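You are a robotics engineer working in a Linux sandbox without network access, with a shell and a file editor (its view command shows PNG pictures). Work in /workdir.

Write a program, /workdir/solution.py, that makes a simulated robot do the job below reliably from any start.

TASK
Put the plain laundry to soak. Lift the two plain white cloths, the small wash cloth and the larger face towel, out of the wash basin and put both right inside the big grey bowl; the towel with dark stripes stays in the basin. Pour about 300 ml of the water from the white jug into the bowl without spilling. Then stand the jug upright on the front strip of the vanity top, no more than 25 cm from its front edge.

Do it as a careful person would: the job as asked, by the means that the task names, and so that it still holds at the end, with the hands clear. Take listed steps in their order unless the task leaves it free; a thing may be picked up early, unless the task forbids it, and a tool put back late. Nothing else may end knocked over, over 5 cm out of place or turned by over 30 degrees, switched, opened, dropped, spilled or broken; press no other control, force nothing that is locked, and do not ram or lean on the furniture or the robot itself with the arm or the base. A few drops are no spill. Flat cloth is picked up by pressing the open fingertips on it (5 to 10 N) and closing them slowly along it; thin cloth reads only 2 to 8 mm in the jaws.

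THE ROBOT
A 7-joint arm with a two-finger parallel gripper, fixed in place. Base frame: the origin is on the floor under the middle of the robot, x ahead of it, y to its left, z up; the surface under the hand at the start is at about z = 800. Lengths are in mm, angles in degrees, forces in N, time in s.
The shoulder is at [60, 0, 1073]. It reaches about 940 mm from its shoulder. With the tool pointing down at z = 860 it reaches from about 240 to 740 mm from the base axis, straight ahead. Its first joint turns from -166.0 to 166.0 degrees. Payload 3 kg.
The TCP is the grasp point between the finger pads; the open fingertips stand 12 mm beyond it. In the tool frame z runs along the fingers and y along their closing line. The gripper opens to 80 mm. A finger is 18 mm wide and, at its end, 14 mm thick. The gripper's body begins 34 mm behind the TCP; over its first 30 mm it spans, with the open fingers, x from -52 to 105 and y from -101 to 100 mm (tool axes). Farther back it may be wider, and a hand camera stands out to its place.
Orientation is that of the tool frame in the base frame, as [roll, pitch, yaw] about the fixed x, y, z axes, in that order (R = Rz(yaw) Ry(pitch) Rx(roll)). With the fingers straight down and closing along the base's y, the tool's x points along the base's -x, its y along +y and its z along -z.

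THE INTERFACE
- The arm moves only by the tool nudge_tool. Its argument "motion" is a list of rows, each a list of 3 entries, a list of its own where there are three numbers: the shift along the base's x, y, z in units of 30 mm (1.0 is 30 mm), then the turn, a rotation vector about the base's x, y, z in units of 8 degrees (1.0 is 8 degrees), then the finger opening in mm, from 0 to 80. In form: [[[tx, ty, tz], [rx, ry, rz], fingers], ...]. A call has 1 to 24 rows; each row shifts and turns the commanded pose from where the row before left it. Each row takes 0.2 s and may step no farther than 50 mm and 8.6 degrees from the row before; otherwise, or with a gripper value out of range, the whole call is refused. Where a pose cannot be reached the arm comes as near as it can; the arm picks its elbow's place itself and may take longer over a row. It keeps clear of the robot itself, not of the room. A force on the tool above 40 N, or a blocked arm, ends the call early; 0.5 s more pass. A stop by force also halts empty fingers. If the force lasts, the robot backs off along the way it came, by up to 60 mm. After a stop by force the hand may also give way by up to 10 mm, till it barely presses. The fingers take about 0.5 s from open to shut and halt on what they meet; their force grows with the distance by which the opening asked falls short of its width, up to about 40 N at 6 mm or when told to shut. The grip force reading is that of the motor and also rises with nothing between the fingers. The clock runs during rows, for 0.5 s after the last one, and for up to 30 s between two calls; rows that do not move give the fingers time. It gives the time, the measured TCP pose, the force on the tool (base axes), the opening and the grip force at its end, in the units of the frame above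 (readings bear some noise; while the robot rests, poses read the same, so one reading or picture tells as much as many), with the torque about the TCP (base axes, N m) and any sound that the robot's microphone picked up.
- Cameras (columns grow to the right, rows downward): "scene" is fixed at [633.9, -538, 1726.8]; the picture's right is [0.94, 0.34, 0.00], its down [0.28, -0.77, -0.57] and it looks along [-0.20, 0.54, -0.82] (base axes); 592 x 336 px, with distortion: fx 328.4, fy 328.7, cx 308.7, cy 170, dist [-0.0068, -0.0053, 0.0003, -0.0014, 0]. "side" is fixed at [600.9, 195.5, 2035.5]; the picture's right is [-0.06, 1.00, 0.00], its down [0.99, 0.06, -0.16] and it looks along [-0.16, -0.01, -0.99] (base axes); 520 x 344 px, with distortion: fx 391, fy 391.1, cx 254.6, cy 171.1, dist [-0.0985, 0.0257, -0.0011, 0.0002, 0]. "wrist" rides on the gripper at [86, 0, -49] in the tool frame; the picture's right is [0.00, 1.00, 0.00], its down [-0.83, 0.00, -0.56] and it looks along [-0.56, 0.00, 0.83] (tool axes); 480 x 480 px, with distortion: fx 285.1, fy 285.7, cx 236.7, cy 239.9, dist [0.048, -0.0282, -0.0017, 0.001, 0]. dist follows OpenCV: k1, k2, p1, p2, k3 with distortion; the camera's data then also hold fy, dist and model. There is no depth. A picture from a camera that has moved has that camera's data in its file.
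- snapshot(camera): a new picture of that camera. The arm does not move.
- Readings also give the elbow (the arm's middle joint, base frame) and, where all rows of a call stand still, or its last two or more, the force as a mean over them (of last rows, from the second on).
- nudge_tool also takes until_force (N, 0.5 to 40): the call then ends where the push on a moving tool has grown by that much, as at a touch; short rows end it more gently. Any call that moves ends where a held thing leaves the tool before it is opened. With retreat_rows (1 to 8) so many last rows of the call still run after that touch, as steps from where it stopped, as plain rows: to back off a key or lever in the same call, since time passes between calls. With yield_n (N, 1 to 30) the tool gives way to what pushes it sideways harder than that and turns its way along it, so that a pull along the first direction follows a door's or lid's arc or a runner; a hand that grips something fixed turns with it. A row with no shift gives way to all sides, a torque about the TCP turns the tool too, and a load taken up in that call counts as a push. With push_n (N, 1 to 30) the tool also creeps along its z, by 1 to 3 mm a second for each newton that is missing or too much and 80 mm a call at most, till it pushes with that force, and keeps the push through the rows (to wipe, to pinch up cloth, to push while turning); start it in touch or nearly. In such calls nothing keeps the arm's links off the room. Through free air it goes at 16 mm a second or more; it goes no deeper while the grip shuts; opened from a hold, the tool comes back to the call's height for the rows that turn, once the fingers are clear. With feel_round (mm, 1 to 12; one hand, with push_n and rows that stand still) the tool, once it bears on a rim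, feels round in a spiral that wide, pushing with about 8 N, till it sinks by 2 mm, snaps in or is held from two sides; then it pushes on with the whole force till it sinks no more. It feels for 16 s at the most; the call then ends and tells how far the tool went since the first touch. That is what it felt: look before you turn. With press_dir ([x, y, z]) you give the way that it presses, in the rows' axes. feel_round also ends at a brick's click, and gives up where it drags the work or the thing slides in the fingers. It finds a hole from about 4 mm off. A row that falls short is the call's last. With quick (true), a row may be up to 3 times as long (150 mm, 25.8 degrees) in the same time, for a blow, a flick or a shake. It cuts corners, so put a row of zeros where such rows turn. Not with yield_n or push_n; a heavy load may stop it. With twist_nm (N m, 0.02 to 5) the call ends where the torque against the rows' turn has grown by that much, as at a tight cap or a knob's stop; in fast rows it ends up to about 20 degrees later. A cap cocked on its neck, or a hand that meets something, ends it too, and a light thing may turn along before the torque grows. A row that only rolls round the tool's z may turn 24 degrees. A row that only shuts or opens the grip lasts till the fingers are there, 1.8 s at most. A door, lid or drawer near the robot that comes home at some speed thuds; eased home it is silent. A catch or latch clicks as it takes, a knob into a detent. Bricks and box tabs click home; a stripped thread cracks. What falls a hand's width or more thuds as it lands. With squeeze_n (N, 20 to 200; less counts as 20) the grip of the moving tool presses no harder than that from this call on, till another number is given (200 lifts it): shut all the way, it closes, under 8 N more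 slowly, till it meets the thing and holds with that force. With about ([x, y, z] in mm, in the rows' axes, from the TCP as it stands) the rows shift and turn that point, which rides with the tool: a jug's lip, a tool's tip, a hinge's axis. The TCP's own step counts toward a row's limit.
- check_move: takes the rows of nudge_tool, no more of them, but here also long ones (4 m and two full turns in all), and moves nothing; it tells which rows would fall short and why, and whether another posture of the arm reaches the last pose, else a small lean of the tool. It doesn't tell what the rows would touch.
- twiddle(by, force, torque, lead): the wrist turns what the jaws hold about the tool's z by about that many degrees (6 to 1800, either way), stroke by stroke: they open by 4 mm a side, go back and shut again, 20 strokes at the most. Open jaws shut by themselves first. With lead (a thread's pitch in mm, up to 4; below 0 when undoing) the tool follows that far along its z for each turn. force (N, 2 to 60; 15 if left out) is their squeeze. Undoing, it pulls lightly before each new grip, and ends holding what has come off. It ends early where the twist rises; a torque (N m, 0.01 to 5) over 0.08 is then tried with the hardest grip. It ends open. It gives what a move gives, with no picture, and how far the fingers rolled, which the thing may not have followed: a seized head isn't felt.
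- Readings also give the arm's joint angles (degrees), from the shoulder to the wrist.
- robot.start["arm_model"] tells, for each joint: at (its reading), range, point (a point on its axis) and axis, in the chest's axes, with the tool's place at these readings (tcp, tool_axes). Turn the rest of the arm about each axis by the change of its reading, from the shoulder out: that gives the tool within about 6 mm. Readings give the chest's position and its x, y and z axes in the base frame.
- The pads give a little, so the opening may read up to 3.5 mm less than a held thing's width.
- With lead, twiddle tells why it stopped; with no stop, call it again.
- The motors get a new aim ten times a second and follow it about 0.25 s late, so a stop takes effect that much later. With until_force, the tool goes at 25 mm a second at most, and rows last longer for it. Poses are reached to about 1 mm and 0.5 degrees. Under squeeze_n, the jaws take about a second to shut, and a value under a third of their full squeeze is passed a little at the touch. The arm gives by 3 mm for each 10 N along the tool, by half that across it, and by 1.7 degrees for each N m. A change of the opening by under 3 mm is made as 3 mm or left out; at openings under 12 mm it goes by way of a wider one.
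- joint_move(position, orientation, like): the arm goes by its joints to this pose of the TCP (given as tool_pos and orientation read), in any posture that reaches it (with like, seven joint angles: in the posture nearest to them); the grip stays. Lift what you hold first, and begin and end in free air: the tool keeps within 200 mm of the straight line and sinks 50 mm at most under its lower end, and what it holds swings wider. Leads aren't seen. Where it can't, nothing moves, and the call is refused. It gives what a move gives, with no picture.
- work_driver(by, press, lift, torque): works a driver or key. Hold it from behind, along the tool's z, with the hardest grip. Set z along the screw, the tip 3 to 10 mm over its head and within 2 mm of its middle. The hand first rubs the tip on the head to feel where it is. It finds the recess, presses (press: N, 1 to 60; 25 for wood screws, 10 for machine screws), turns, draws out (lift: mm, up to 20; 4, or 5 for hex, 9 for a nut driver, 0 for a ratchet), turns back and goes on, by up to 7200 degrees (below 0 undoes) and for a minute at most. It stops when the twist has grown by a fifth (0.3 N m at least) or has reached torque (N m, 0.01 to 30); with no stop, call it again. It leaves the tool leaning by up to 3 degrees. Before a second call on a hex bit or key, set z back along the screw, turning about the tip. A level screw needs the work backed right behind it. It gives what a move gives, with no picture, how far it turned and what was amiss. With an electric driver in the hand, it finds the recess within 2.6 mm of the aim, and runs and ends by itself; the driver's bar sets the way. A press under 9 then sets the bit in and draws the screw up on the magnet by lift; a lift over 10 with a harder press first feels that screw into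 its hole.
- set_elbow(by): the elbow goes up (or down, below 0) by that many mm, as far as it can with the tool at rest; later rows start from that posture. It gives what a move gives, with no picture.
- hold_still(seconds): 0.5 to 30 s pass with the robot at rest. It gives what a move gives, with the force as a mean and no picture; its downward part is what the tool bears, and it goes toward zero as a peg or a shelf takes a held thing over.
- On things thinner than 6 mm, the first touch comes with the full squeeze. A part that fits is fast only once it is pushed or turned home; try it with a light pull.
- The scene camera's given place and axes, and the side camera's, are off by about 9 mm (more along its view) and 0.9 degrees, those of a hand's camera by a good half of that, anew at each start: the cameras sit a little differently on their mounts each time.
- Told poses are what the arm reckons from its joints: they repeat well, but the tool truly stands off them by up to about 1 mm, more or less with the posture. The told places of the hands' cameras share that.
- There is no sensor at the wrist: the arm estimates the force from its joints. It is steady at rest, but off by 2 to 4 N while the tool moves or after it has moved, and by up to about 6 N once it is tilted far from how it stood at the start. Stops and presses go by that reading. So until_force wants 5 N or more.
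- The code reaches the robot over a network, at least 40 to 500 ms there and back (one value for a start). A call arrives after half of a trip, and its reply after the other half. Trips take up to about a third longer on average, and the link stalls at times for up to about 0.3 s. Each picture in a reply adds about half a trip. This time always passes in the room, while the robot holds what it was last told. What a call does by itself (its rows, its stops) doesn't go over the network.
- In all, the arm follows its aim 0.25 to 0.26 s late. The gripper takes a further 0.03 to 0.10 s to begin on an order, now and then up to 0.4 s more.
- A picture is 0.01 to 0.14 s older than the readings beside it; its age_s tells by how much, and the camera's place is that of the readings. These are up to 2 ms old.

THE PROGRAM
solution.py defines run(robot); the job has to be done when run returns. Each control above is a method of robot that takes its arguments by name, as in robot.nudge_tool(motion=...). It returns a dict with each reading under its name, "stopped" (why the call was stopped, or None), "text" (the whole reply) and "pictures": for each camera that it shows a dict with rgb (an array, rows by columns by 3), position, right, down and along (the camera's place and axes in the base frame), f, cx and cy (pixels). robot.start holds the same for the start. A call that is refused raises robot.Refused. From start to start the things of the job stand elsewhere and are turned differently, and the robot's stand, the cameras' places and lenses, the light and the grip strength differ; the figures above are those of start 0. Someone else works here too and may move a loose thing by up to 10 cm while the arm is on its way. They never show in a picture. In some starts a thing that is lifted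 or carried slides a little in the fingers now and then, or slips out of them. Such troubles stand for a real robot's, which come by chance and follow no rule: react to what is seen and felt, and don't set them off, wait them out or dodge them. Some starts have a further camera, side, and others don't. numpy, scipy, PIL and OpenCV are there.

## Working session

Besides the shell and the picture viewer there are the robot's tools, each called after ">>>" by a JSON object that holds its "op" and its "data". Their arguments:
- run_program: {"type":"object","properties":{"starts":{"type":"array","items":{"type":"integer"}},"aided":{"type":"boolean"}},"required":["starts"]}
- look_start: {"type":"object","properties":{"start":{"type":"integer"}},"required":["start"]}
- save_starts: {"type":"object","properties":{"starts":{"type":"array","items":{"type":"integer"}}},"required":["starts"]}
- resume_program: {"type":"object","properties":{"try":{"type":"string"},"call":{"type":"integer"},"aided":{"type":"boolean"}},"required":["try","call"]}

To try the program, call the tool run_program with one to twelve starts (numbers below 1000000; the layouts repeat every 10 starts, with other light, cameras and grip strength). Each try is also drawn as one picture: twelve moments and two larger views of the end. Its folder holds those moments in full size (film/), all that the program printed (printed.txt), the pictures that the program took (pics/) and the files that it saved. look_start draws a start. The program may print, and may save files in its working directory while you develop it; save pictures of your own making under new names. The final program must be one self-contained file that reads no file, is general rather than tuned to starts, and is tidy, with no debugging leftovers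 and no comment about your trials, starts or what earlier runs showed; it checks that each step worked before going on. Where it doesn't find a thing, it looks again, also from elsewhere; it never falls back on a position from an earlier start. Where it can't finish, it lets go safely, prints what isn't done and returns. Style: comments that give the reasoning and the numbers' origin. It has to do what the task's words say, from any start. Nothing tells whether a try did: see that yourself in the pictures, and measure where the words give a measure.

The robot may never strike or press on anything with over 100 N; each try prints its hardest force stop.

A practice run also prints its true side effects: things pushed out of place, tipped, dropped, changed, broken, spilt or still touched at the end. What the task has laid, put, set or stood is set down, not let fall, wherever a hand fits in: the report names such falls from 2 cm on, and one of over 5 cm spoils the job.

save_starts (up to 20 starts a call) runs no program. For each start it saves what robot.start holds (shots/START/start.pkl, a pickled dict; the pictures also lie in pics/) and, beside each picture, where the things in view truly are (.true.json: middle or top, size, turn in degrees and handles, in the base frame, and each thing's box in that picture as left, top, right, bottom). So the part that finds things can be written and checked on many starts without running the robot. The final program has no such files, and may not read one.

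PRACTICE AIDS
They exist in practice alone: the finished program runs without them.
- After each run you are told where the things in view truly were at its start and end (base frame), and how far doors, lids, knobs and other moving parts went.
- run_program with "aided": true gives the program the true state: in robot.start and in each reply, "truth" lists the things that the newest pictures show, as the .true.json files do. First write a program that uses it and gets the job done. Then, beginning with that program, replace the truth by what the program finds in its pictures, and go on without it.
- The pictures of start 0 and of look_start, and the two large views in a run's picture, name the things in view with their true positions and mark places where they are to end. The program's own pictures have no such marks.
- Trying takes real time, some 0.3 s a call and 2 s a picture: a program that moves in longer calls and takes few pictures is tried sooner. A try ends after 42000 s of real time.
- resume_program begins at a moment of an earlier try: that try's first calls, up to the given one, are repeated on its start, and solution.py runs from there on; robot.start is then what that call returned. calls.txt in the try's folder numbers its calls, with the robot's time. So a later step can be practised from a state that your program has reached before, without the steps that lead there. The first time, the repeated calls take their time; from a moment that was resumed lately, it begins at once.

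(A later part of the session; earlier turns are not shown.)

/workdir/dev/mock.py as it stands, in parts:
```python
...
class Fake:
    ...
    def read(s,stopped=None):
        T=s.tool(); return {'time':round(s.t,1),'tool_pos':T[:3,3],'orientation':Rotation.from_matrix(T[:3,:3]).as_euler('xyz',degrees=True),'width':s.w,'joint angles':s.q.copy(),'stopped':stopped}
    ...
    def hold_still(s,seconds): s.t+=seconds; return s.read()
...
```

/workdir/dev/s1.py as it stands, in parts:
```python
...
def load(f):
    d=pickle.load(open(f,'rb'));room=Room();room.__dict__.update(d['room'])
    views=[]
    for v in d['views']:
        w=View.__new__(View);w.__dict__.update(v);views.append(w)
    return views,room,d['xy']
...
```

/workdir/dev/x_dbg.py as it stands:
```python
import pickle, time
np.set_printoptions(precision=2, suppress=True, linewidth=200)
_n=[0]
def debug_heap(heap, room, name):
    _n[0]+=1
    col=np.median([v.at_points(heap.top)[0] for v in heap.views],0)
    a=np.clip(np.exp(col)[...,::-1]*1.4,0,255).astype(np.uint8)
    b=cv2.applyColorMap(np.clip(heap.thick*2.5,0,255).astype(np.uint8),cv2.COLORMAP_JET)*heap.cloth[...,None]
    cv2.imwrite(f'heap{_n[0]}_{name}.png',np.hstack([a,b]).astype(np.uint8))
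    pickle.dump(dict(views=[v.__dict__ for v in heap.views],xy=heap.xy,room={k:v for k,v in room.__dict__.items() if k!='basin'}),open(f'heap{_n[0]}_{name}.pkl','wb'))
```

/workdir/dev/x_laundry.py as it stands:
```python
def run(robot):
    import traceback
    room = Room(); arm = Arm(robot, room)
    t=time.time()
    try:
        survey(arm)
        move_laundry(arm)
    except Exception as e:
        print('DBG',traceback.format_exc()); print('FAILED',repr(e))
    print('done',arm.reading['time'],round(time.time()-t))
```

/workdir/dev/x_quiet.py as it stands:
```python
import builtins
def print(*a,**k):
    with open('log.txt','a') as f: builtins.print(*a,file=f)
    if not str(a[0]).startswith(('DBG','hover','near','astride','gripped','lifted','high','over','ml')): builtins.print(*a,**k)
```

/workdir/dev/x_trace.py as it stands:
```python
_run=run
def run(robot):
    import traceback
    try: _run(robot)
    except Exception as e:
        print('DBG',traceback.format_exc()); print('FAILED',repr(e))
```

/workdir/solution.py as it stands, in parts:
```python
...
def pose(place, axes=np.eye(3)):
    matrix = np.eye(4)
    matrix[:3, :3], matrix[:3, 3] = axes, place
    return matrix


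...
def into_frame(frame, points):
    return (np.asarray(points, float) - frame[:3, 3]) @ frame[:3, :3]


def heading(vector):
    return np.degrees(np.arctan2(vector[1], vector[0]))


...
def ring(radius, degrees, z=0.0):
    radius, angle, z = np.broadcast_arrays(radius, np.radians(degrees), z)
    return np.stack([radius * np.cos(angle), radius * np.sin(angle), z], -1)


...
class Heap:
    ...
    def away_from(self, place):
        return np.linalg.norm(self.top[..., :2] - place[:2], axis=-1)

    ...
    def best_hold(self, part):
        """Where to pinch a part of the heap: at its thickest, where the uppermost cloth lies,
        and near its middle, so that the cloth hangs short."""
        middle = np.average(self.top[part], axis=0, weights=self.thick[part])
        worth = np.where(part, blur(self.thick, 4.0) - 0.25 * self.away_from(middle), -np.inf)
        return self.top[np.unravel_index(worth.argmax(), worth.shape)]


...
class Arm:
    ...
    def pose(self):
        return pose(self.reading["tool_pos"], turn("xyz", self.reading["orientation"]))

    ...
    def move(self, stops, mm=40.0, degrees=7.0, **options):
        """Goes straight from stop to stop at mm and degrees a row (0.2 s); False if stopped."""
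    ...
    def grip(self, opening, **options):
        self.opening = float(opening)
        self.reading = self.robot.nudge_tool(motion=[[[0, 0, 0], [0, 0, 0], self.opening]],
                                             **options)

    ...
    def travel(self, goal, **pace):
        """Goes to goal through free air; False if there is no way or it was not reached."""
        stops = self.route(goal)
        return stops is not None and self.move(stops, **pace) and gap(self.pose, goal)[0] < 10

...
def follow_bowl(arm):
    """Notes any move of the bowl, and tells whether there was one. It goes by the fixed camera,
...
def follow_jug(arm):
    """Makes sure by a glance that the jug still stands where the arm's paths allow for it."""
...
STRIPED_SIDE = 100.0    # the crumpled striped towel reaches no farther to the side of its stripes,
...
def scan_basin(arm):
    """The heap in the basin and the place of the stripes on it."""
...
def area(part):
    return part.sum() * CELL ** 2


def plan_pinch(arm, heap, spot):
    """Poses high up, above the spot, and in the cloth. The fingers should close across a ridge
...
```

View /workdir/runs/011_start20/film.png

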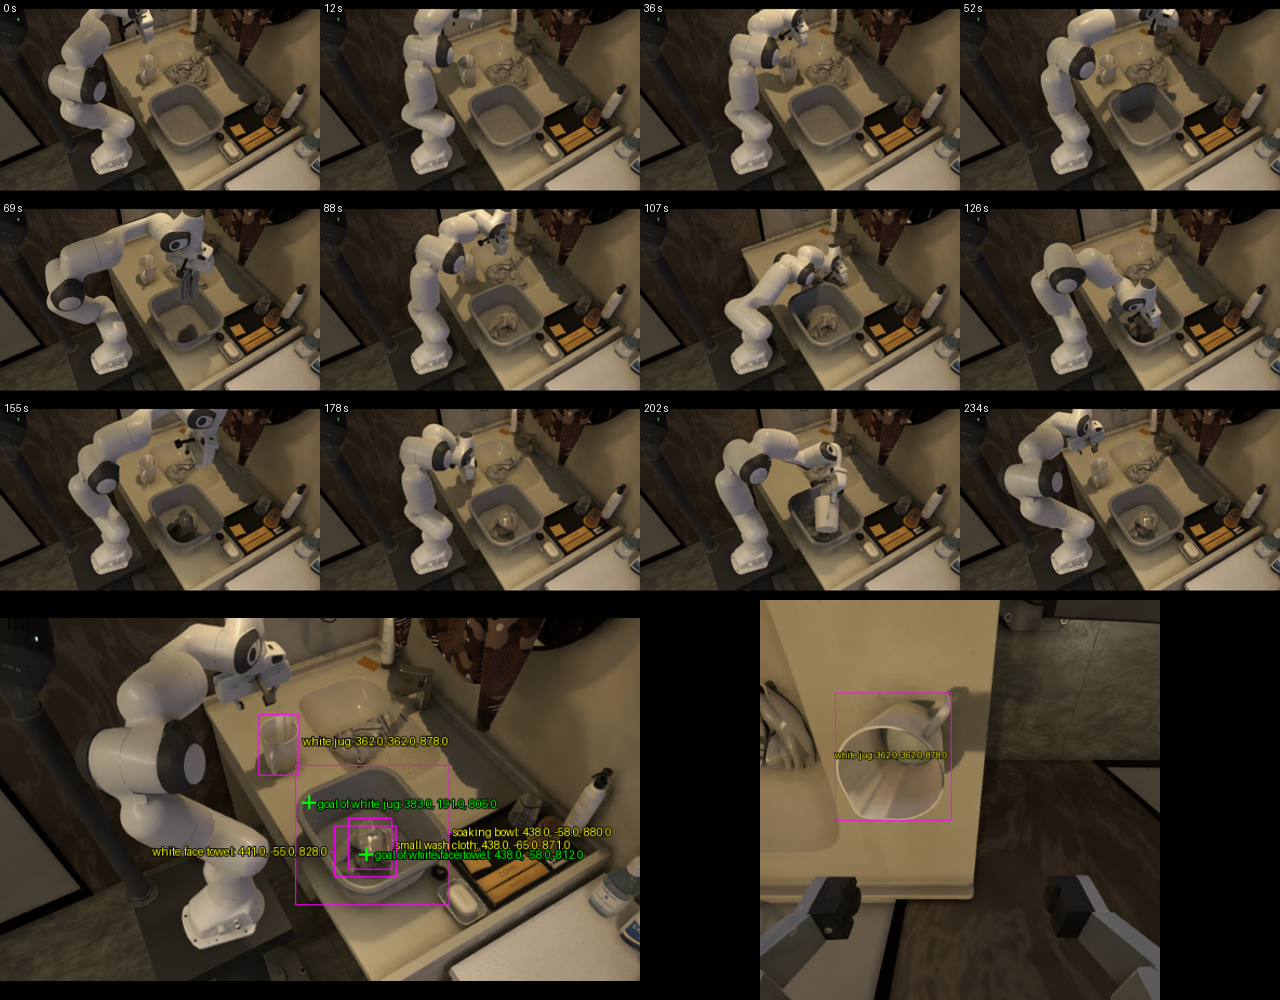

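```bash
cd /workdir; python - <<'EOF'
import json,glob
for f in sorted(glob.glob('shots/0/pics/*.true.json'))[:1]:
    d=json.load(open(f))
    for t in (d if isinstance(d,list) else d.get('things',d)):
        print(t if not isinstance(d,dict) or 'things' in d else (t,d[t]))
EOF
for s in 20 21 23 25; do ls -l --time-style=+%H:%M runs/011_start$s/ | awk '{printf "%s %s; ",$6,$7}'; echo; done; sed -n '60,112p' runs/011_start20/calls.txt | cut -c1-110
```

```text
{'name': 'small wash cloth', 'centre': [757.0, 257.0, 716.0], 'corners': [[803.0, 363.0, 704.0], [743.0, 369.0, 687.0], [706.0, 154.0, 755.0], [754.0, 152.0, 760.0]], 'top_z': 782.0, 'own_corners': [[728.0, 151.0, 759.0], [799.0, 206.0, 723.0], [744.0, 366.0, 695.0], [779.0, 371.0, 694.0]], 'lies_open': 0.26, 'box': [393, 149, 421, 186]}
{'name': 'soaking bowl', 'centre': [438.0, -58.0, 875.0], 'size': [360.0, 320.0, 150.0], 'yaw': -89.0, 'tilt': 0, 'foot_top_z': [800.0, 950.0], 'box': [230, 126, 363, 250]}
{'name': 'white face towel', 'centre': [745.0, 305.0, 723.0], 'corners': [[835.0, 285.0, 741.0], [832.0, 390.0, 728.0], [623.0, 344.0, 712.0], [607.0, 256.0, 713.0]], 'top_z': 775.0, 'own_corners': [[851.0, 358.0, 757.0], [753.0, 374.0, 707.0], [608.0, 283.0, 720.0], [623.0, 344.0, 712.0]], 'lies_open': 0.21, 'box': [371, 140, 444, 172]}
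{'name': 'white jug', 'centre': [416.0, 364.0, 873.0], 'size': [161.0, 120.0, 145.0], 'yaw': -131.0, 'tilt': 0, 'foot_top_z': [800.0, 946.0], 'box': [315, 71, 357, 120]}
{'name': 'front strip of the vanity top', 'top': [383.0, 191.0, 800.0], 'size': [1110.0, 254.0], 'yaw': -89.0}
 ; 00:00 calls.txt; 04:10 film; 00:00 film.png; 02:12 heap1_basin.pkl; 02:12 heap1_basin.png; 02:29 heap2_basin.pkl; 02:29 heap2_basin.png; 02:43 heap3_basin.pkl; 02:43 heap3_basin.png; 02:43 heap4_bowl.pkl; 02:43 heap4_bowl.png; 03:58 log.txt; 03:58 pics; 03:58 printed.txt; 02:11 solution.py; 
 ; 00:00 calls.txt; 04:11 film; 00:00 film.png; 02:12 heap1_basin.pkl; 02:12 heap1_basin.png; 02:34 heap2_basin.pkl; 02:34 heap2_basin.png; 02:34 heap3_bowl.pkl; 02:34 heap3_bowl.png; 03:59 log.txt; 03:59 pics; 03:59 printed.txt; 02:11 solution.py; 
 ; 00:00 calls.txt; 03:58 film; 00:00 film.png; 02:12 heap1_basin.pkl; 02:12 heap1_basin.png; 02:28 heap2_basin.pkl; 02:28 heap2_basin.png; 02:39 heap3_basin.pkl; 02:39 heap3_basin.png; 02:39 heap4_bowl.pkl; 02:39 heap4_bowl.png; 03:47 log.txt; 03:47 pics; 03:47 printed.txt; 02:11 solution.py; 
 ; 00:00 calls.txt; 04:15 film; 00:00 film.png; 02:12 heap1_basin.pkl; 02:12 heap1_basin.png; 02:30 heap2_basin.pkl; 02:30 heap2_basin.png; 02:43 heap3_basin.pkl; 02:43 heap3_basin.png; 02:43 heap4_bowl.pkl; 02:43 heap4_bowl.png; 04:05 log.txt; 04:05 pics; 04:05 printed.txt; 02:11 solution.py; 
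60 134.2 s nudge_tool
61 134.6 s snapshot
62 136.2 s nudge_tool
63 136.6 s snapshot
64 138.2 s nudge_tool
65 138.6 s snapshot
66 140.3 s nudge_tool
67 140.6 s snapshot
68 146.4 s nudge_tool
69 146.7 s snapshot
70 149.1 s nudge_tool
71 149.4 s snapshot
72 152.0 s nudge_tool
73 152.4 s snapshot
74 154.8 s nudge_tool
75 155.1 s snapshot
76 156.9 s nudge_tool
77 157.3 s snapshot
78 161.8 s nudge_tool
79 162.1 s snapshot
80 166.4 s nudge_tool
81 166.7 s snapshot
82 172.7 s nudge_tool
83 173.1 s snapshot
84 174.9 s nudge_tool
85 177.6 s nudge_tool
86 177.9 s snapshot
87 179.5 s nudge_tool
88 181.0 s nudge_tool
89 181.3 s snapshot
90 188.1 s nudge_tool
91 189.7 s nudge_tool
92 190.0 s snapshot
93 190.7 s snapshot
94 195.2 s nudge_tool
95 200.4 s nudge_tool
96 201.6 s nudge_tool
97 206.0 s hold_still
98 206.3 s snapshot
99 210.9 s nudge_tool
100 211.2 s snapshot
101 216.7 s nudge_tool
102 217.1 s snapshot
103 220.0 s nudge_tool
104 221.9 s nudge_tool
105 223.2 s nudge_tool
106 225.0 s nudge_tool
107 226.8 s nudge_tool
108 227.2 s snapshot
109 231.6 s nudge_tool
110 231.9 s snapshot
111 234.2 s nudge_tool
```

```bash
cd /workdir; cp solution.py dev/sol_011.py; cat > dev/x_jug.py <<'EOF'
AT_TILT=[a*0.2 for a in AT_TILT]
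_t=tilt_over_bowl;_m=measure_jug;_p=[0]
def tilt_over_bowl(*a):
    r=_t(*a);_p[0]+=r[1];return r
def measure_jug(*a,**k): return _m(*a,**k)-300*_p[0]
def move_laundry(arm):
    heap,stripes=scan_basin(arm)
    far_end = heap.top[heap.cloth][heap.away_from(stripes)[heap.cloth].argmax()]
    part = heap.cloth & ((heap.top - stripes) @ ring(1.0, heading(far_end - stripes)) > STRIPED_SIDE)
    print("DBG plain",area(part),area(heap.cloth),into_frame(arm.room.vanity,[stripes,far_end]).ravel())
    high,above,pinch=plan_pinch(arm,heap,heap.best_hold(part))
    arm.travel(high);arm.move([above,pinch@pose([0,0,-70]),above,high])
    follow_bowl(arm);follow_jug(arm)
EOF
cat src/*.py dev/x_dbg.py dev/x_quiet.py dev/x_jug.py dev/x_trace.py > solution.py; python -c "import solution"
```

```text
(no output)
```

>>> {"op": "run_program", "data": {"starts": [30,31,32,33,34,35,36,37,38,39,22,24]}}

```text
start 30: the program ran to its end; ended at 121 s after 67 calls; force stops 0; side effects: none; picture: runs/012_start30/film.png
truly, at the start (base frame, mm): small wash cloth middle [757.0, 257.0, 711.0], its own corners [[727.0, 152.0, 754.0], [799.0, 206.0, 719.0], [744.0, 366.0, 691.0], [779.0, 371.0, 689.0]], 26% lying open; soaking bowl middle [438.0, -58.0, 871.0], turned -89.0 degrees; white face towel middle [745.0, 306.0, 718.0], its own corners [[851.0, 358.0, 753.0], [753.0, 374.0, 702.0], [608.0, 283.0, 715.0], [623.0, 344.0, 707.0]], 21% lying open; white jug middle [416.0, 364.0, 868.0], turned -131.0 degrees; front strip of the vanity top top [383.0, 191.0, 796.0], turned -89.0 degrees
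truly, at the end (base frame, mm): small wash cloth middle [757.0, 257.0, 711.0], its own corners [[727.0, 152.0, 754.0], [799.0, 206.0, 719.0], [744.0, 366.0, 691.0], [779.0, 371.0, 689.0]], 26% lying open; soaking bowl middle [438.0, -58.0, 871.0], turned -89.0 degrees; white face towel middle [745.0, 306.0, 718.0], its own corners [[851.0, 358.0, 753.0], [753.0, 374.0, 702.0], [608.0, 283.0, 715.0], [623.0, 344.0, 707.0]], 21% lying open; white jug middle [360.0, 363.0, 868.0], turned -130.0 degrees; front strip of the vanity top top [383.0, 191.0, 796.0], turned -89.0 degrees
truly, parts that move: tap lever turns from 0 (shut) to 25 (open) degrees: -0 at the start, -0 to -0 on the way, -0 at the end; tap swivel turns from -45 (shut) to 45 (open) degrees: 31 at the start, 31 to 31 on the way, 31 at the end
The plain laundry is soaking in 294 ml of water.

start 31: the program ran to its end; ended at 125 s after 66 calls; force stops 0; side effects: none; picture: runs/012_start31/film.png
truly, at the start (base frame, mm): small wash cloth middle [675.0, -417.0, 707.0], its own corners [[582.0, -475.0, 750.0], [671.0, -484.0, 715.0], [739.0, -328.0, 687.0], [768.0, -349.0, 685.0]], 26% lying open; soaking bowl middle [227.0, -433.0, 867.0], turned -132.0 degrees; white face towel middle [699.0, -374.0, 714.0], its own corners [[813.0, -407.0, 749.0], [752.0, -329.0, 698.0], [583.0, -298.0, 711.0], [635.0, -263.0, 703.0]], 21% lying open; white jug middle [380.0, -174.0, 864.0], turned -106.0 degrees; front strip of the vanity top top [355.0, -213.0, 792.0], turned -132.0 degrees
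truly, at the end (base frame, mm): small wash cloth middle [675.0, -417.0, 707.0], its own corners [[582.0, -475.0, 750.0], [671.0, -484.0, 715.0], [739.0, -328.0, 687.0], [768.0, -349.0, 685.0]], 26% lying open; soaking bowl middle [227.0, -433.0, 867.0], turned -132.0 degrees; white face towel middle [699.0, -374.0, 714.0], its own corners [[813.0, -407.0, 749.0], [752.0, -329.0, 698.0], [583.0, -298.0, 711.0], [635.0, -263.0, 703.0]], 21% lying open; white jug middle [414.0, -152.0, 864.0], turned -106.0 degrees; front strip of the vanity top top [355.0, -213.0, 792.0], turned -132.0 degrees
truly, parts that move: tap lever turns from 0 (shut) to 25 (open) degrees: -0 at the start, -0 to -0 on the way, -0 at the end; tap swivel turns from -45 (shut) to 45 (open) degrees: 31 at the start, 31 to 31 on the way, 31 at the end
The plain laundry is soaking in 302 ml of water.

start 32: the program ran to its end; ended at 106 s after 64 calls; force stops 0; side effects: none; picture: runs/012_start32/film.png
truly, at the start (base frame, mm): small wash cloth middle [852.0, 84.0, 718.0], its own corners [[814.0, -19.0, 761.0], [890.0, 29.0, 725.0], [849.0, 194.0, 697.0], [884.0, 195.0, 696.0]], 26% lying open; soaking bowl middle [507.0, -203.0, 877.0], turned -94.0 degrees; white face towel middle [845.0, 133.0, 724.0], its own corners [[955.0, 176.0, 759.0], [859.0, 201.0, 708.0], [707.0, 122.0, 721.0], [726.0, 182.0, 713.0]], 21% lying open; white jug middle [527.0, 242.0, 875.0], turned 90.0 degrees; front strip of the vanity top top [475.0, 50.0, 802.0], turned -94.0 degrees
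truly, at the end (base frame, mm): small wash cloth middle [852.0, 84.0, 718.0], its own corners [[814.0, -19.0, 761.0], [890.0, 29.0, 725.0], [849.0, 194.0, 697.0], [884.0, 195.0, 696.0]], 26% lying open; soaking bowl middle [507.0, -203.0, 877.0], turned -94.0 degrees; white face towel middle [845.0, 133.0, 724.0], its own corners [[955.0, 176.0, 759.0], [859.0, 201.0, 708.0], [707.0, 122.0, 721.0], [726.0, 182.0, 713.0]], 21% lying open; white jug middle [484.0, 244.0, 875.0], turned 90.0 degrees; front strip of the vanity top top [475.0, 50.0, 802.0], turned -94.0 degrees
truly, parts that move: tap lever turns from 0 (shut) to 25 (open) degrees: -0 at the start, -0 to -0 on the way, -0 at the end; tap swivel turns from -45 (shut) to 45 (open) degrees: 31 at the start, 31 to 31 on the way, 31 at the end
The plain laundry is soaking in 296 ml of water.

start 33: the program ran to its end; ended at 128 s after 65 calls; force stops 0; side effects: none; picture: runs/012_start33/film.png
truly, at the start (base frame, mm): small wash cloth middle [781.0, 85.0, 712.0], its own corners [[754.0, -21.0, 755.0], [825.0, 35.0, 720.0], [767.0, 194.0, 692.0], [802.0, 200.0, 690.0]], 26% lying open; soaking bowl middle [468.0, -235.0, 872.0], turned -88.0 degrees; white face towel middle [770.0, 134.0, 719.0], its own corners [[874.0, 188.0, 754.0], [776.0, 202.0, 703.0], [633.0, 109.0, 716.0], [646.0, 170.0, 708.0]], 21% lying open; white jug middle [361.0, 165.0, 869.0], turned 91.0 degrees; front strip of the vanity top top [409.0, 14.0, 797.0], turned -88.0 degrees
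truly, at the end (base frame, mm): small wash cloth middle [781.0, 85.0, 712.0], its own corners [[754.0, -21.0, 755.0], [825.0, 35.0, 720.0], [767.0, 194.0, 692.0], [802.0, 200.0, 690.0]], 26% lying open; soaking bowl middle [468.0, -235.0, 872.0], turned -88.0 degrees; white face towel middle [770.0, 134.0, 719.0], its own corners [[874.0, 188.0, 754.0], [776.0, 202.0, 703.0], [633.0, 109.0, 716.0], [646.0, 170.0, 708.0]], 21% lying open; white jug middle [399.0, 167.0, 869.0], turned 91.0 degrees; front strip of the vanity top top [409.0, 14.0, 797.0], turned -88.0 degrees
truly, parts that move: dryer switch slides from 0 (shut) to 12 (open) mm: -0 at the start, -0 to -0 on the way, -0 at the end; tap lever turns from 0 (shut) to 25 (open) degrees: -0 at the start, -0 to -0 on the way, -0 at the end; tap swivel turns from -45 (shut) to 45 (open) degrees: 31 at the start, 31 to 31 on the way, 31 at the end
The plain laundry is soaking in 302 ml of water.

start 34: the program ran to its end; ended at 116 s after 64 calls; force stops 0; side effects: none; picture: runs/012_start34/film.png
truly, at the start (base frame, mm): small wash cloth middle [781.0, 55.0, 720.0], its own corners [[742.0, -47.0, 763.0], [818.0, 0.0, 727.0], [779.0, 165.0, 699.0], [814.0, 166.0, 698.0]], 26% lying open; soaking bowl middle [433.0, -228.0, 879.0], turned -95.0 degrees; white face towel middle [774.0, 104.0, 726.0], its own corners [[885.0, 146.0, 761.0], [789.0, 172.0, 710.0], [636.0, 94.0, 723.0], [656.0, 154.0, 715.0]], 21% lying open; white jug middle [392.0, 117.0, 877.0], turned -6.0 degrees; front strip of the vanity top top [403.0, 25.0, 804.0], turned -95.0 degrees
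truly, at the end (base frame, mm): small wash cloth middle [781.0, 55.0, 720.0], its own corners [[742.0, -47.0, 763.0], [818.0, 0.0, 727.0], [779.0, 165.0, 699.0], [814.0, 166.0, 698.0]], 26% lying open; soaking bowl middle [433.0, -228.0, 879.0], turned -95.0 degrees; white face towel middle [774.0, 104.0, 726.0], its own corners [[885.0, 146.0, 761.0], [789.0, 172.0, 710.0], [636.0, 94.0, 723.0], [656.0, 154.0, 715.0]], 21% lying open; white jug middle [425.0, 112.0, 877.0], turned -6.0 degrees; front strip of the vanity top top [403.0, 25.0, 804.0], turned -95.0 degrees
truly, parts that move: dryer switch slides from 0 (shut) to 12 (open) mm: -0 at the start, -0 to -0 on the way, -0 at the end; tap lever turns from 0 (shut) to 25 (open) degrees: -0 at the start, -0 to -0 on the way, -0 at the end; tap swivel turns from -45 (shut) to 45 (open) degrees: 31 at the start, 31 to 31 on the way, 31 at the end; hand wash pump slides from 0 (shut) to 11 (open) mm: -0 at the start, -0 to -0 on the way, -0 at the end
The plain laundry is soaking in 306 ml of water.

start 35: the program ran to its end; ended at 114 s after 63 calls; force stops 0; side effects: none; picture: runs/012_start35/film.png
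truly, at the start (base frame, mm): small wash cloth middle [448.0, 698.0, 724.0], its own corners [[512.0, 609.0, 767.0], [515.0, 699.0, 731.0], [356.0, 757.0, 703.0], [374.0, 787.0, 702.0]], 26% lying open; soaking bowl middle [492.0, 252.0, 883.0], turned -38.0 degrees; white face towel middle [404.0, 720.0, 730.0], its own corners [[429.0, 835.0, 765.0], [355.0, 770.0, 714.0], [335.0, 599.0, 727.0], [296.0, 649.0, 719.0]], 21% lying open; white jug middle [210.0, 384.0, 881.0], turned 18.0 degrees; front strip of the vanity top top [264.0, 367.0, 808.0], turned -38.0 degrees
truly, at the end (base frame, mm): small wash cloth middle [448.0, 698.0, 724.0], its own corners [[512.0, 609.0, 767.0], [515.0, 699.0, 731.0], [356.0, 757.0, 703.0], [374.0, 787.0, 702.0]], 26% lying open; soaking bowl middle [492.0, 252.0, 883.0], turned -38.0 degrees; white face towel middle [404.0, 720.0, 730.0], its own corners [[429.0, 835.0, 765.0], [355.0, 770.0, 714.0], [335.0, 599.0, 727.0], [296.0, 649.0, 719.0]], 21% lying open; white jug middle [228.0, 409.0, 881.0], turned 18.0 degrees; front strip of the vanity top top [264.0, 367.0, 808.0], turned -38.0 degrees
truly, parts that move: dryer switch slides from 0 (shut) to 12 (open) mm: -0 at the start, -0 to -0 on the way, -0 at the end; tap lever turns from 0 (shut) to 25 (open) degrees: -0 at the start, -0 to -0 on the way, -0 at the end; tap swivel turns from -45 (shut) to 45 (open) degrees: 31 at the start, 31 to 31 on the way, 31 at the end; body wash pump slides from 0 (shut) to 11 (open) mm: -0 at the start, -0 to -0 on the way, -0 at the end
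The plain laundry is soaking in 302 ml of water.

start 36: the program ran to its end; ended at 120 s after 68 calls; force stops 0; side effects: none; picture: runs/012_start36/film.png
truly, at the start (base frame, mm): small wash cloth middle [605.0, 528.0, 707.0], its own corners [[651.0, 428.0, 750.0], [670.0, 516.0, 714.0], [526.0, 603.0, 686.0], [549.0, 629.0, 685.0]], 26% lying open; soaking bowl middle [563.0, 81.0, 866.0], turned -49.0 degrees; white face towel middle [566.0, 558.0, 714.0], its own corners [[613.0, 666.0, 748.0], [528.0, 615.0, 698.0], [475.0, 452.0, 711.0], [447.0, 509.0, 703.0]], 21% lying open; white jug middle [254.0, 463.0, 864.0], turned 83.0 degrees; front strip of the vanity top top [361.0, 238.0, 791.0], turned -49.0 degrees; dryer plug middle [124.0, 809.0, 1243.0], turned 41.0 degrees; hair dryer middle [256.0, 858.0, 1192.0], turned -49.0 degrees; dryer cord middle [262.0, 871.0, 1107.0]
truly, at the end (base frame, mm): small wash cloth middle [605.0, 528.0, 707.0], its own corners [[651.0, 428.0, 750.0], [670.0, 516.0, 714.0], [526.0, 603.0, 686.0], [549.0, 629.0, 685.0]], 26% lying open; soaking bowl middle [563.0, 81.0, 866.0], turned -49.0 degrees; white face towel middle [566.0, 558.0, 714.0], its own corners [[613.0, 666.0, 748.0], [528.0, 615.0, 698.0], [475.0, 452.0, 711.0], [447.0, 509.0, 703.0]], 21% lying open; white jug middle [210.0, 426.0, 864.0], turned 84.0 degrees; dryer plug middle [124.0, 809.0, 1243.0], turned 41.0 degrees
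truly, parts that move: tap lever turns from 0 (shut) to 25 (open) degrees: -0 at the start, -0 to -0 on the way, -0 at the end; tap swivel turns from -45 (shut) to 45 (open) degrees: 31 at the start, 31 to 31 on the way, 31 at the end
The plain laundry is soaking in 302 ml of water.

start 37: the program ran to its end; ended at 134 s after 87 calls; force stops 0; side effects: none; picture: runs/012_start37/film.png
truly, at the start (base frame, mm): small wash cloth middle [393.0, 704.0, 707.0], its own corners [[456.0, 614.0, 750.0], [459.0, 704.0, 715.0], [301.0, 764.0, 687.0], [319.0, 794.0, 685.0]], 26% lying open; soaking bowl middle [433.0, 257.0, 867.0], turned -39.0 degrees; white face towel middle [349.0, 726.0, 714.0], its own corners [[375.0, 841.0, 749.0], [301.0, 776.0, 698.0], [279.0, 606.0, 711.0], [241.0, 656.0, 703.0]], 21% lying open; white jug middle [160.0, 538.0, 864.0], turned 153.0 degrees; front strip of the vanity top top [207.0, 374.0, 792.0], turned -39.0 degrees; dryer plug middle [-131.0, 892.0, 1243.0], turned 51.0 degrees; hair dryer middle [-11.0, 964.0, 1192.0], turned -39.0 degrees
truly, at the end (base frame, mm): small wash cloth middle [393.0, 704.0, 707.0], its own corners [[456.0, 614.0, 750.0], [459.0, 704.0, 715.0], [301.0, 764.0, 687.0], [319.0, 794.0, 685.0]], 26% lying open; soaking bowl middle [433.0, 257.0, 867.0], turned -39.0 degrees; white face towel middle [349.0, 726.0, 714.0], its own corners [[375.0, 841.0, 749.0], [301.0, 776.0, 698.0], [279.0, 606.0, 711.0], [241.0, 656.0, 703.0]], 21% lying open; white jug middle [-19.0, 542.0, 864.0], turned 152.0 degrees
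truly, parts that move: tap lever turns from 0 (shut) to 25 (open) degrees: -0 at the start, -0 to -0 on the way, -0 at the end; tap swivel turns from -45 (shut) to 45 (open) degrees: 31 at the start, 31 to 31 on the way, 31 at the end; hand wash pump slides from 0 (shut) to 11 (open) mm: -0 at the start, -0 to -0 on the way, -0 at the end
The plain laundry is soaking in 300 ml of water.

start 38: the program ran to its end; ended at 115 s after 66 calls; force stops 0; side effects: none; picture: runs/012_start38/film.png
truly, at the start (base frame, mm): small wash cloth middle [759.0, 148.0, 724.0], its own corners [[728.0, 43.0, 767.0], [800.0, 96.0, 731.0], [749.0, 258.0, 703.0], [784.0, 262.0, 702.0]], 26% lying open; soaking bowl middle [433.0, -159.0, 883.0], turned -90.0 degrees; white face towel middle [749.0, 197.0, 731.0], its own corners [[856.0, 247.0, 765.0], [759.0, 265.0, 715.0], [612.0, 177.0, 728.0], [628.0, 238.0, 720.0]], 21% lying open; white jug middle [328.0, 252.0, 881.0], turned -29.0 degrees; front strip of the vanity top top [385.0, 91.0, 808.0], turned -90.0 degrees
truly, at the end (base frame, mm): small wash cloth middle [759.0, 148.0, 724.0], its own corners [[728.0, 43.0, 767.0], [800.0, 96.0, 731.0], [749.0, 258.0, 703.0], [784.0, 262.0, 702.0]], 26% lying open; soaking bowl middle [433.0, -159.0, 883.0], turned -90.0 degrees; white face towel middle [749.0, 197.0, 731.0], its own corners [[856.0, 247.0, 765.0], [759.0, 265.0, 715.0], [612.0, 177.0, 728.0], [628.0, 238.0, 720.0]], 21% lying open; white jug middle [398.0, 252.0, 881.0], turned -28.0 degrees; front strip of the vanity top top [385.0, 91.0, 808.0], turned -90.0 degrees
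truly, parts that move: tap lever turns from 0 (shut) to 25 (open) degrees: -0 at the start, -0 to -0 on the way, -0 at the end; tap swivel turns from -45 (shut) to 45 (open) degrees: 31 at the start, 31 to 31 on the way, 31 at the end
The plain laundry is soaking in 294 ml of water.

start 39: the program ran to its end; ended at 142 s after 67 calls; force stops 0; side effects: none; picture: runs/012_start39/film.png
truly, at the start (base frame, mm): small wash cloth middle [564.0, -539.0, 715.0], its own corners [[464.0, -583.0, 758.0], [551.0, -604.0, 722.0], [641.0, -461.0, 694.0], [667.0, -485.0, 692.0]], 26% lying open; soaking bowl middle [118.0, -489.0, 874.0], turned -140.0 degrees; white face towel middle [595.0, -500.0, 721.0], its own corners [[702.0, -550.0, 756.0], [653.0, -463.0, 705.0], [491.0, -408.0, 718.0], [548.0, -381.0, 710.0]], 21% lying open; white jug middle [361.0, -190.0, 871.0], turned 31.0 degrees; dryer plug middle [854.0, -64.0, 1250.0], turned -50.0 degrees; hair dryer middle [900.0, -196.0, 1200.0], turned -140.0 degrees
truly, at the end (base frame, mm): small wash cloth middle [564.0, -539.0, 715.0], its own corners [[464.0, -583.0, 758.0], [551.0, -604.0, 722.0], [641.0, -461.0, 694.0], [667.0, -485.0, 692.0]], 26% lying open; soaking bowl middle [118.0, -489.0, 874.0], turned -140.0 degrees; white face towel middle [595.0, -500.0, 721.0], its own corners [[702.0, -550.0, 756.0], [653.0, -463.0, 705.0], [491.0, -408.0, 718.0], [548.0, -381.0, 710.0]], 21% lying open; white jug middle [374.0, -206.0, 871.0], turned 31.0 degrees; front strip of the vanity top top [278.0, -290.0, 799.0], turned -140.0 degrees
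truly, parts that move: tap lever turns from 0 (shut) to 25 (open) degrees: -0 at the start, -0 to -0 on the way, -0 at the end; tap swivel turns from -45 (shut) to 45 (open) degrees: 31 at the start, 31 to 31 on the way, 31 at the end
The plain laundry is soaking in 294 ml of water.

start 22: the program ran to its end; ended at 104 s after 64 calls; force stops 0; side effects: none; picture: runs/012_start22/film.png
truly, at the start (base frame, mm): small wash cloth middle [852.0, 84.0, 707.0], its own corners [[814.0, -19.0, 750.0], [890.0, 29.0, 714.0], [849.0, 194.0, 686.0], [884.0, 196.0, 685.0]], 26% lying open; soaking bowl middle [507.0, -202.0, 866.0], turned -94.0 degrees; white face towel middle [845.0, 133.0, 714.0], its own corners [[955.0, 176.0, 748.0], [859.0, 201.0, 698.0], [707.0, 122.0, 711.0], [726.0, 182.0, 703.0]], 21% lying open; white jug middle [527.0, 242.0, 864.0], turned 90.0 degrees; front strip of the vanity top top [475.0, 50.0, 791.0], turned -94.0 degrees
truly, at the end (base frame, mm): small wash cloth middle [852.0, 84.0, 707.0], its own corners [[814.0, -19.0, 750.0], [890.0, 29.0, 714.0], [849.0, 194.0, 686.0], [884.0, 196.0, 685.0]], 26% lying open; soaking bowl middle [507.0, -202.0, 866.0], turned -94.0 degrees; white face towel middle [845.0, 133.0, 714.0], its own corners [[955.0, 176.0, 748.0], [859.0, 201.0, 698.0], [707.0, 122.0, 711.0], [726.0, 182.0, 703.0]], 21% lying open; white jug middle [483.0, 245.0, 864.0], turned 89.0 degrees; front strip of the vanity top top [475.0, 50.0, 791.0], turned -94.0 degrees
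truly, parts that move: dryer switch slides from 0 (shut) to 12 (open) mm: -0 at the start, -0 to -0 on the way, -0 at the end; tap lever turns from 0 (shut) to 25 (open) degrees: -0 at the start, -0 to -0 on the way, -0 at the end; tap swivel turns from -45 (shut) to 45 (open) degrees: 31 at the start, 31 to 31 on the way, 31 at the end; hand wash pump slides from 0 (shut) to 11 (open) mm: -0 at the start, -0 to -0 on the way, -0 at the end
The plain laundry is soaking in 310 ml of water.

start 24: the program ran to its end; ended at 121 s after 65 calls; force stops 0; side effects: none; picture: runs/012_start24/film.png
truly, at the start (base frame, mm): small wash cloth middle [781.0, 55.0, 709.0], its own corners [[742.0, -47.0, 752.0], [818.0, 0.0, 717.0], [779.0, 165.0, 689.0], [814.0, 166.0, 687.0]], 26% lying open; soaking bowl middle [433.0, -228.0, 869.0], turned -95.0 degrees; white face towel middle [774.0, 104.0, 716.0], its own corners [[885.0, 146.0, 751.0], [789.0, 172.0, 700.0], [636.0, 94.0, 713.0], [656.0, 154.0, 705.0]], 21% lying open; white jug middle [392.0, 117.0, 866.0], turned -6.0 degrees; front strip of the vanity top top [403.0, 25.0, 794.0], turned -95.0 degrees
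truly, at the end (base frame, mm): small wash cloth middle [781.0, 55.0, 709.0], its own corners [[742.0, -47.0, 752.0], [818.0, 0.0, 717.0], [779.0, 165.0, 689.0], [814.0, 166.0, 687.0]], 26% lying open; soaking bowl middle [433.0, -228.0, 869.0], turned -95.0 degrees; white face towel middle [774.0, 104.0, 716.0], its own corners [[885.0, 146.0, 751.0], [789.0, 172.0, 700.0], [636.0, 94.0, 713.0], [656.0, 154.0, 705.0]], 21% lying open; white jug middle [424.0, 115.0, 866.0], turned -4.0 degrees; front strip of the vanity top top [403.0, 25.0, 794.0], turned -95.0 degrees
truly, parts that move: dryer switch slides from 0 (shut) to 12 (open) mm: -0 at the start, -0 to -0 on the way, -0 at the end; tap lever turns from 0 (shut) to 25 (open) degrees: -0 at the start, -0 to -0 on the way, -0 at the end; tap swivel turns from -45 (shut) to 45 (open) degrees: 31 at the start, 31 to 31 on the way, 31 at the end
The plain laundry is soaking in 298 ml of water.
```

```bash
cd /workdir; python - <<'EOF'
import glob,re,numpy as np
for d in sorted(glob.glob('runs/012_start*')):
    L=open(d+'/log.txt').read().splitlines()
    num=lambda s:[float(x) for x in re.findall(r'-?\d+\.?\d*(?:e-?\d+)?',s.replace('float64',''))]
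    H=np.array([num(l) for l in L if l.startswith('DBG hold')])
    big=[(i,h[:6].tolist()) for i,h in enumerate(H) if np.abs(h[:6]).max()>2.5]
    S=[num(l)[0] for l in L if l.startswith('DBG spot')]
    R=np.array([num(l) for l in L if l.startswith('DBG rate') and 'inf' not in l])
    F=np.array([num(l) for l in L if l.startswith('DBG follow')])
    P=[num(l) for l in L if l.startswith('DBG plain')][0]
    St=[num(l) for l in L if l.startswith('DBG stripes')][0]
    print(d[-2:],'share %.2f'%H[:,6].min(),'spot %.2f'%min(S[1:]),'spare %d free %d'%(R[:,3].min(),R[:,4].min()),'follow %.2f %d'%(F[:,0].min(),np.abs(F[:,1:]).max()),'str %.2f %.2f'%tuple(St),np.round(P)[[0,1,2,3,5,6]].astype(int),big)
EOF
```

```text
22 share 0.73 spot 0.70 spare 29 free 22 follow 0.75 0 str 0.31 0.05 [24102 64053   483    39   462  -237] [(2, [-0.23, -0.04, 3.64, -0.15, 0.06, 0.64])]
24 share 0.79 spot 0.74 spare 18 free 25 follow 0.63 3 str 0.31 0.07 [23049 65439   488    36   483  -237] [(5, [-1.01, -0.05, 3.57, -0.19, -0.09, -1.25])]
30 share 0.72 spot 0.66 spare 19 free 25 follow 0.63 0 str 0.29 0.10 [22590 63171   485    35   477  -228] []
31 share 0.70 spot 0.71 spare 18 free 9 follow 0.65 3 str 0.28 0.07 [22221 61893   486    36   474  -228] []
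32 share 0.68 spot 0.68 spare 28 free 21 follow 0.70 2 str 0.34 0.02 [22716 62739   486    36   471  -231] [(5, [0.44, -0.48, 5.3, -0.09, 0.47, -1.05])]
33 share 0.75 spot 0.77 spare 16 free 23 follow 0.68 3 str 0.32 0.06 [22887 64449   487    35   474  -231] []
34 share 0.79 spot 0.74 spare 19 free 21 follow 0.61 3 str 0.25 0.06 [23310 63387   486    37   492  -234] [(1, [0.67, -0.54, 2.63, -0.87, 0.21, -1.34]), (2, [3.46, 0.26, 1.66, 0.22, -0.46, -2.95])]
35 share 0.82 spot 0.71 spare 29 free 22 follow 0.68 3 str 0.33 0.07 [26289 66744   484    41   471  -240] []
36 share 0.81 spot 0.73 spare 34 free 24 follow 0.64 5 str 0.30 0.06 [23481 61956   484    38   474  -228] []
37 share 0.78 spot 0.77 spare 25 free 4 follow 0.73 3 str 0.27 0.06 [20799 59517   483    39   486  -231] []
38 share 0.76 spot 0.71 spare 20 free 25 follow 0.65 3 str 0.31 0.08 [22716 62028   484    37   489  -234] []
39 share 0.67 spot 0.72 spare 18 free 22 follow 0.73 0 str 0.22 0.06 [24030 64683   483    39   474  -234] [(0, [0.93, -2.6, 0.86, 0.15, 0.52, 0.57])]
```

```bash
cd /workdir; grep -h "DBG plan " runs/012_start*/log.txt | awk '{printf "%s ",$3}'; echo; grep -E "rate|pinch|plan" runs/012_start31/log.txt | cut -c1-120; cat > dev/x_drop.py <<'EOF'
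import os
_S=int(os.getcwd().split('start')[-1])
_frac={40:0.42,42:0.3,44:0.52,46:0.15,48:0.36,49:0.47}.get(_S,0.42)
_lay=lay_cloth;_k=[0]
def lay_cloth(arm,height):
    _k[0]+=1
    if _k[0]==1:
        p=arm.pose.copy();p[:2,3]+=_frac*(arm.room.bowl[:2,3]-p[:2,3])
        arm.move([p],mm=32);arm.grip(60);arm.robot.hold_still(seconds=0.5);print('DBG dropped',into_frame(arm.room.vanity,p[:3,3]))
        return False
    return _lay(arm,height)
EOF
cat src/*.py dev/x_dbg.py dev/x_quiet.py dev/x_drop.py dev/x_laundry.py > solution.py
```

```text
1 0 0 0 1 3 1 0 0 1 1 0 2 
DBG rate 101 190 -75.2832286595044 39.18518667833069 30.324838031343923
DBG rate 101 190 -75.2832286595044 39.18518667833069 30.324838031343923
DBG rate 101 190 -75.2832286595044 39.18518667833069 30.324838031343923
DBG pinch ((-40, 12), 15) [[ 483.   -111.    -52.97]
DBG rate 70 144 -16.10872918794139 18.476454411353103 9.516402169156752
DBG plan 0 121.33814481519445 115.33814481519445
DBG rate 47 49 2.0 22.225935760915235 46.31955577254354
```

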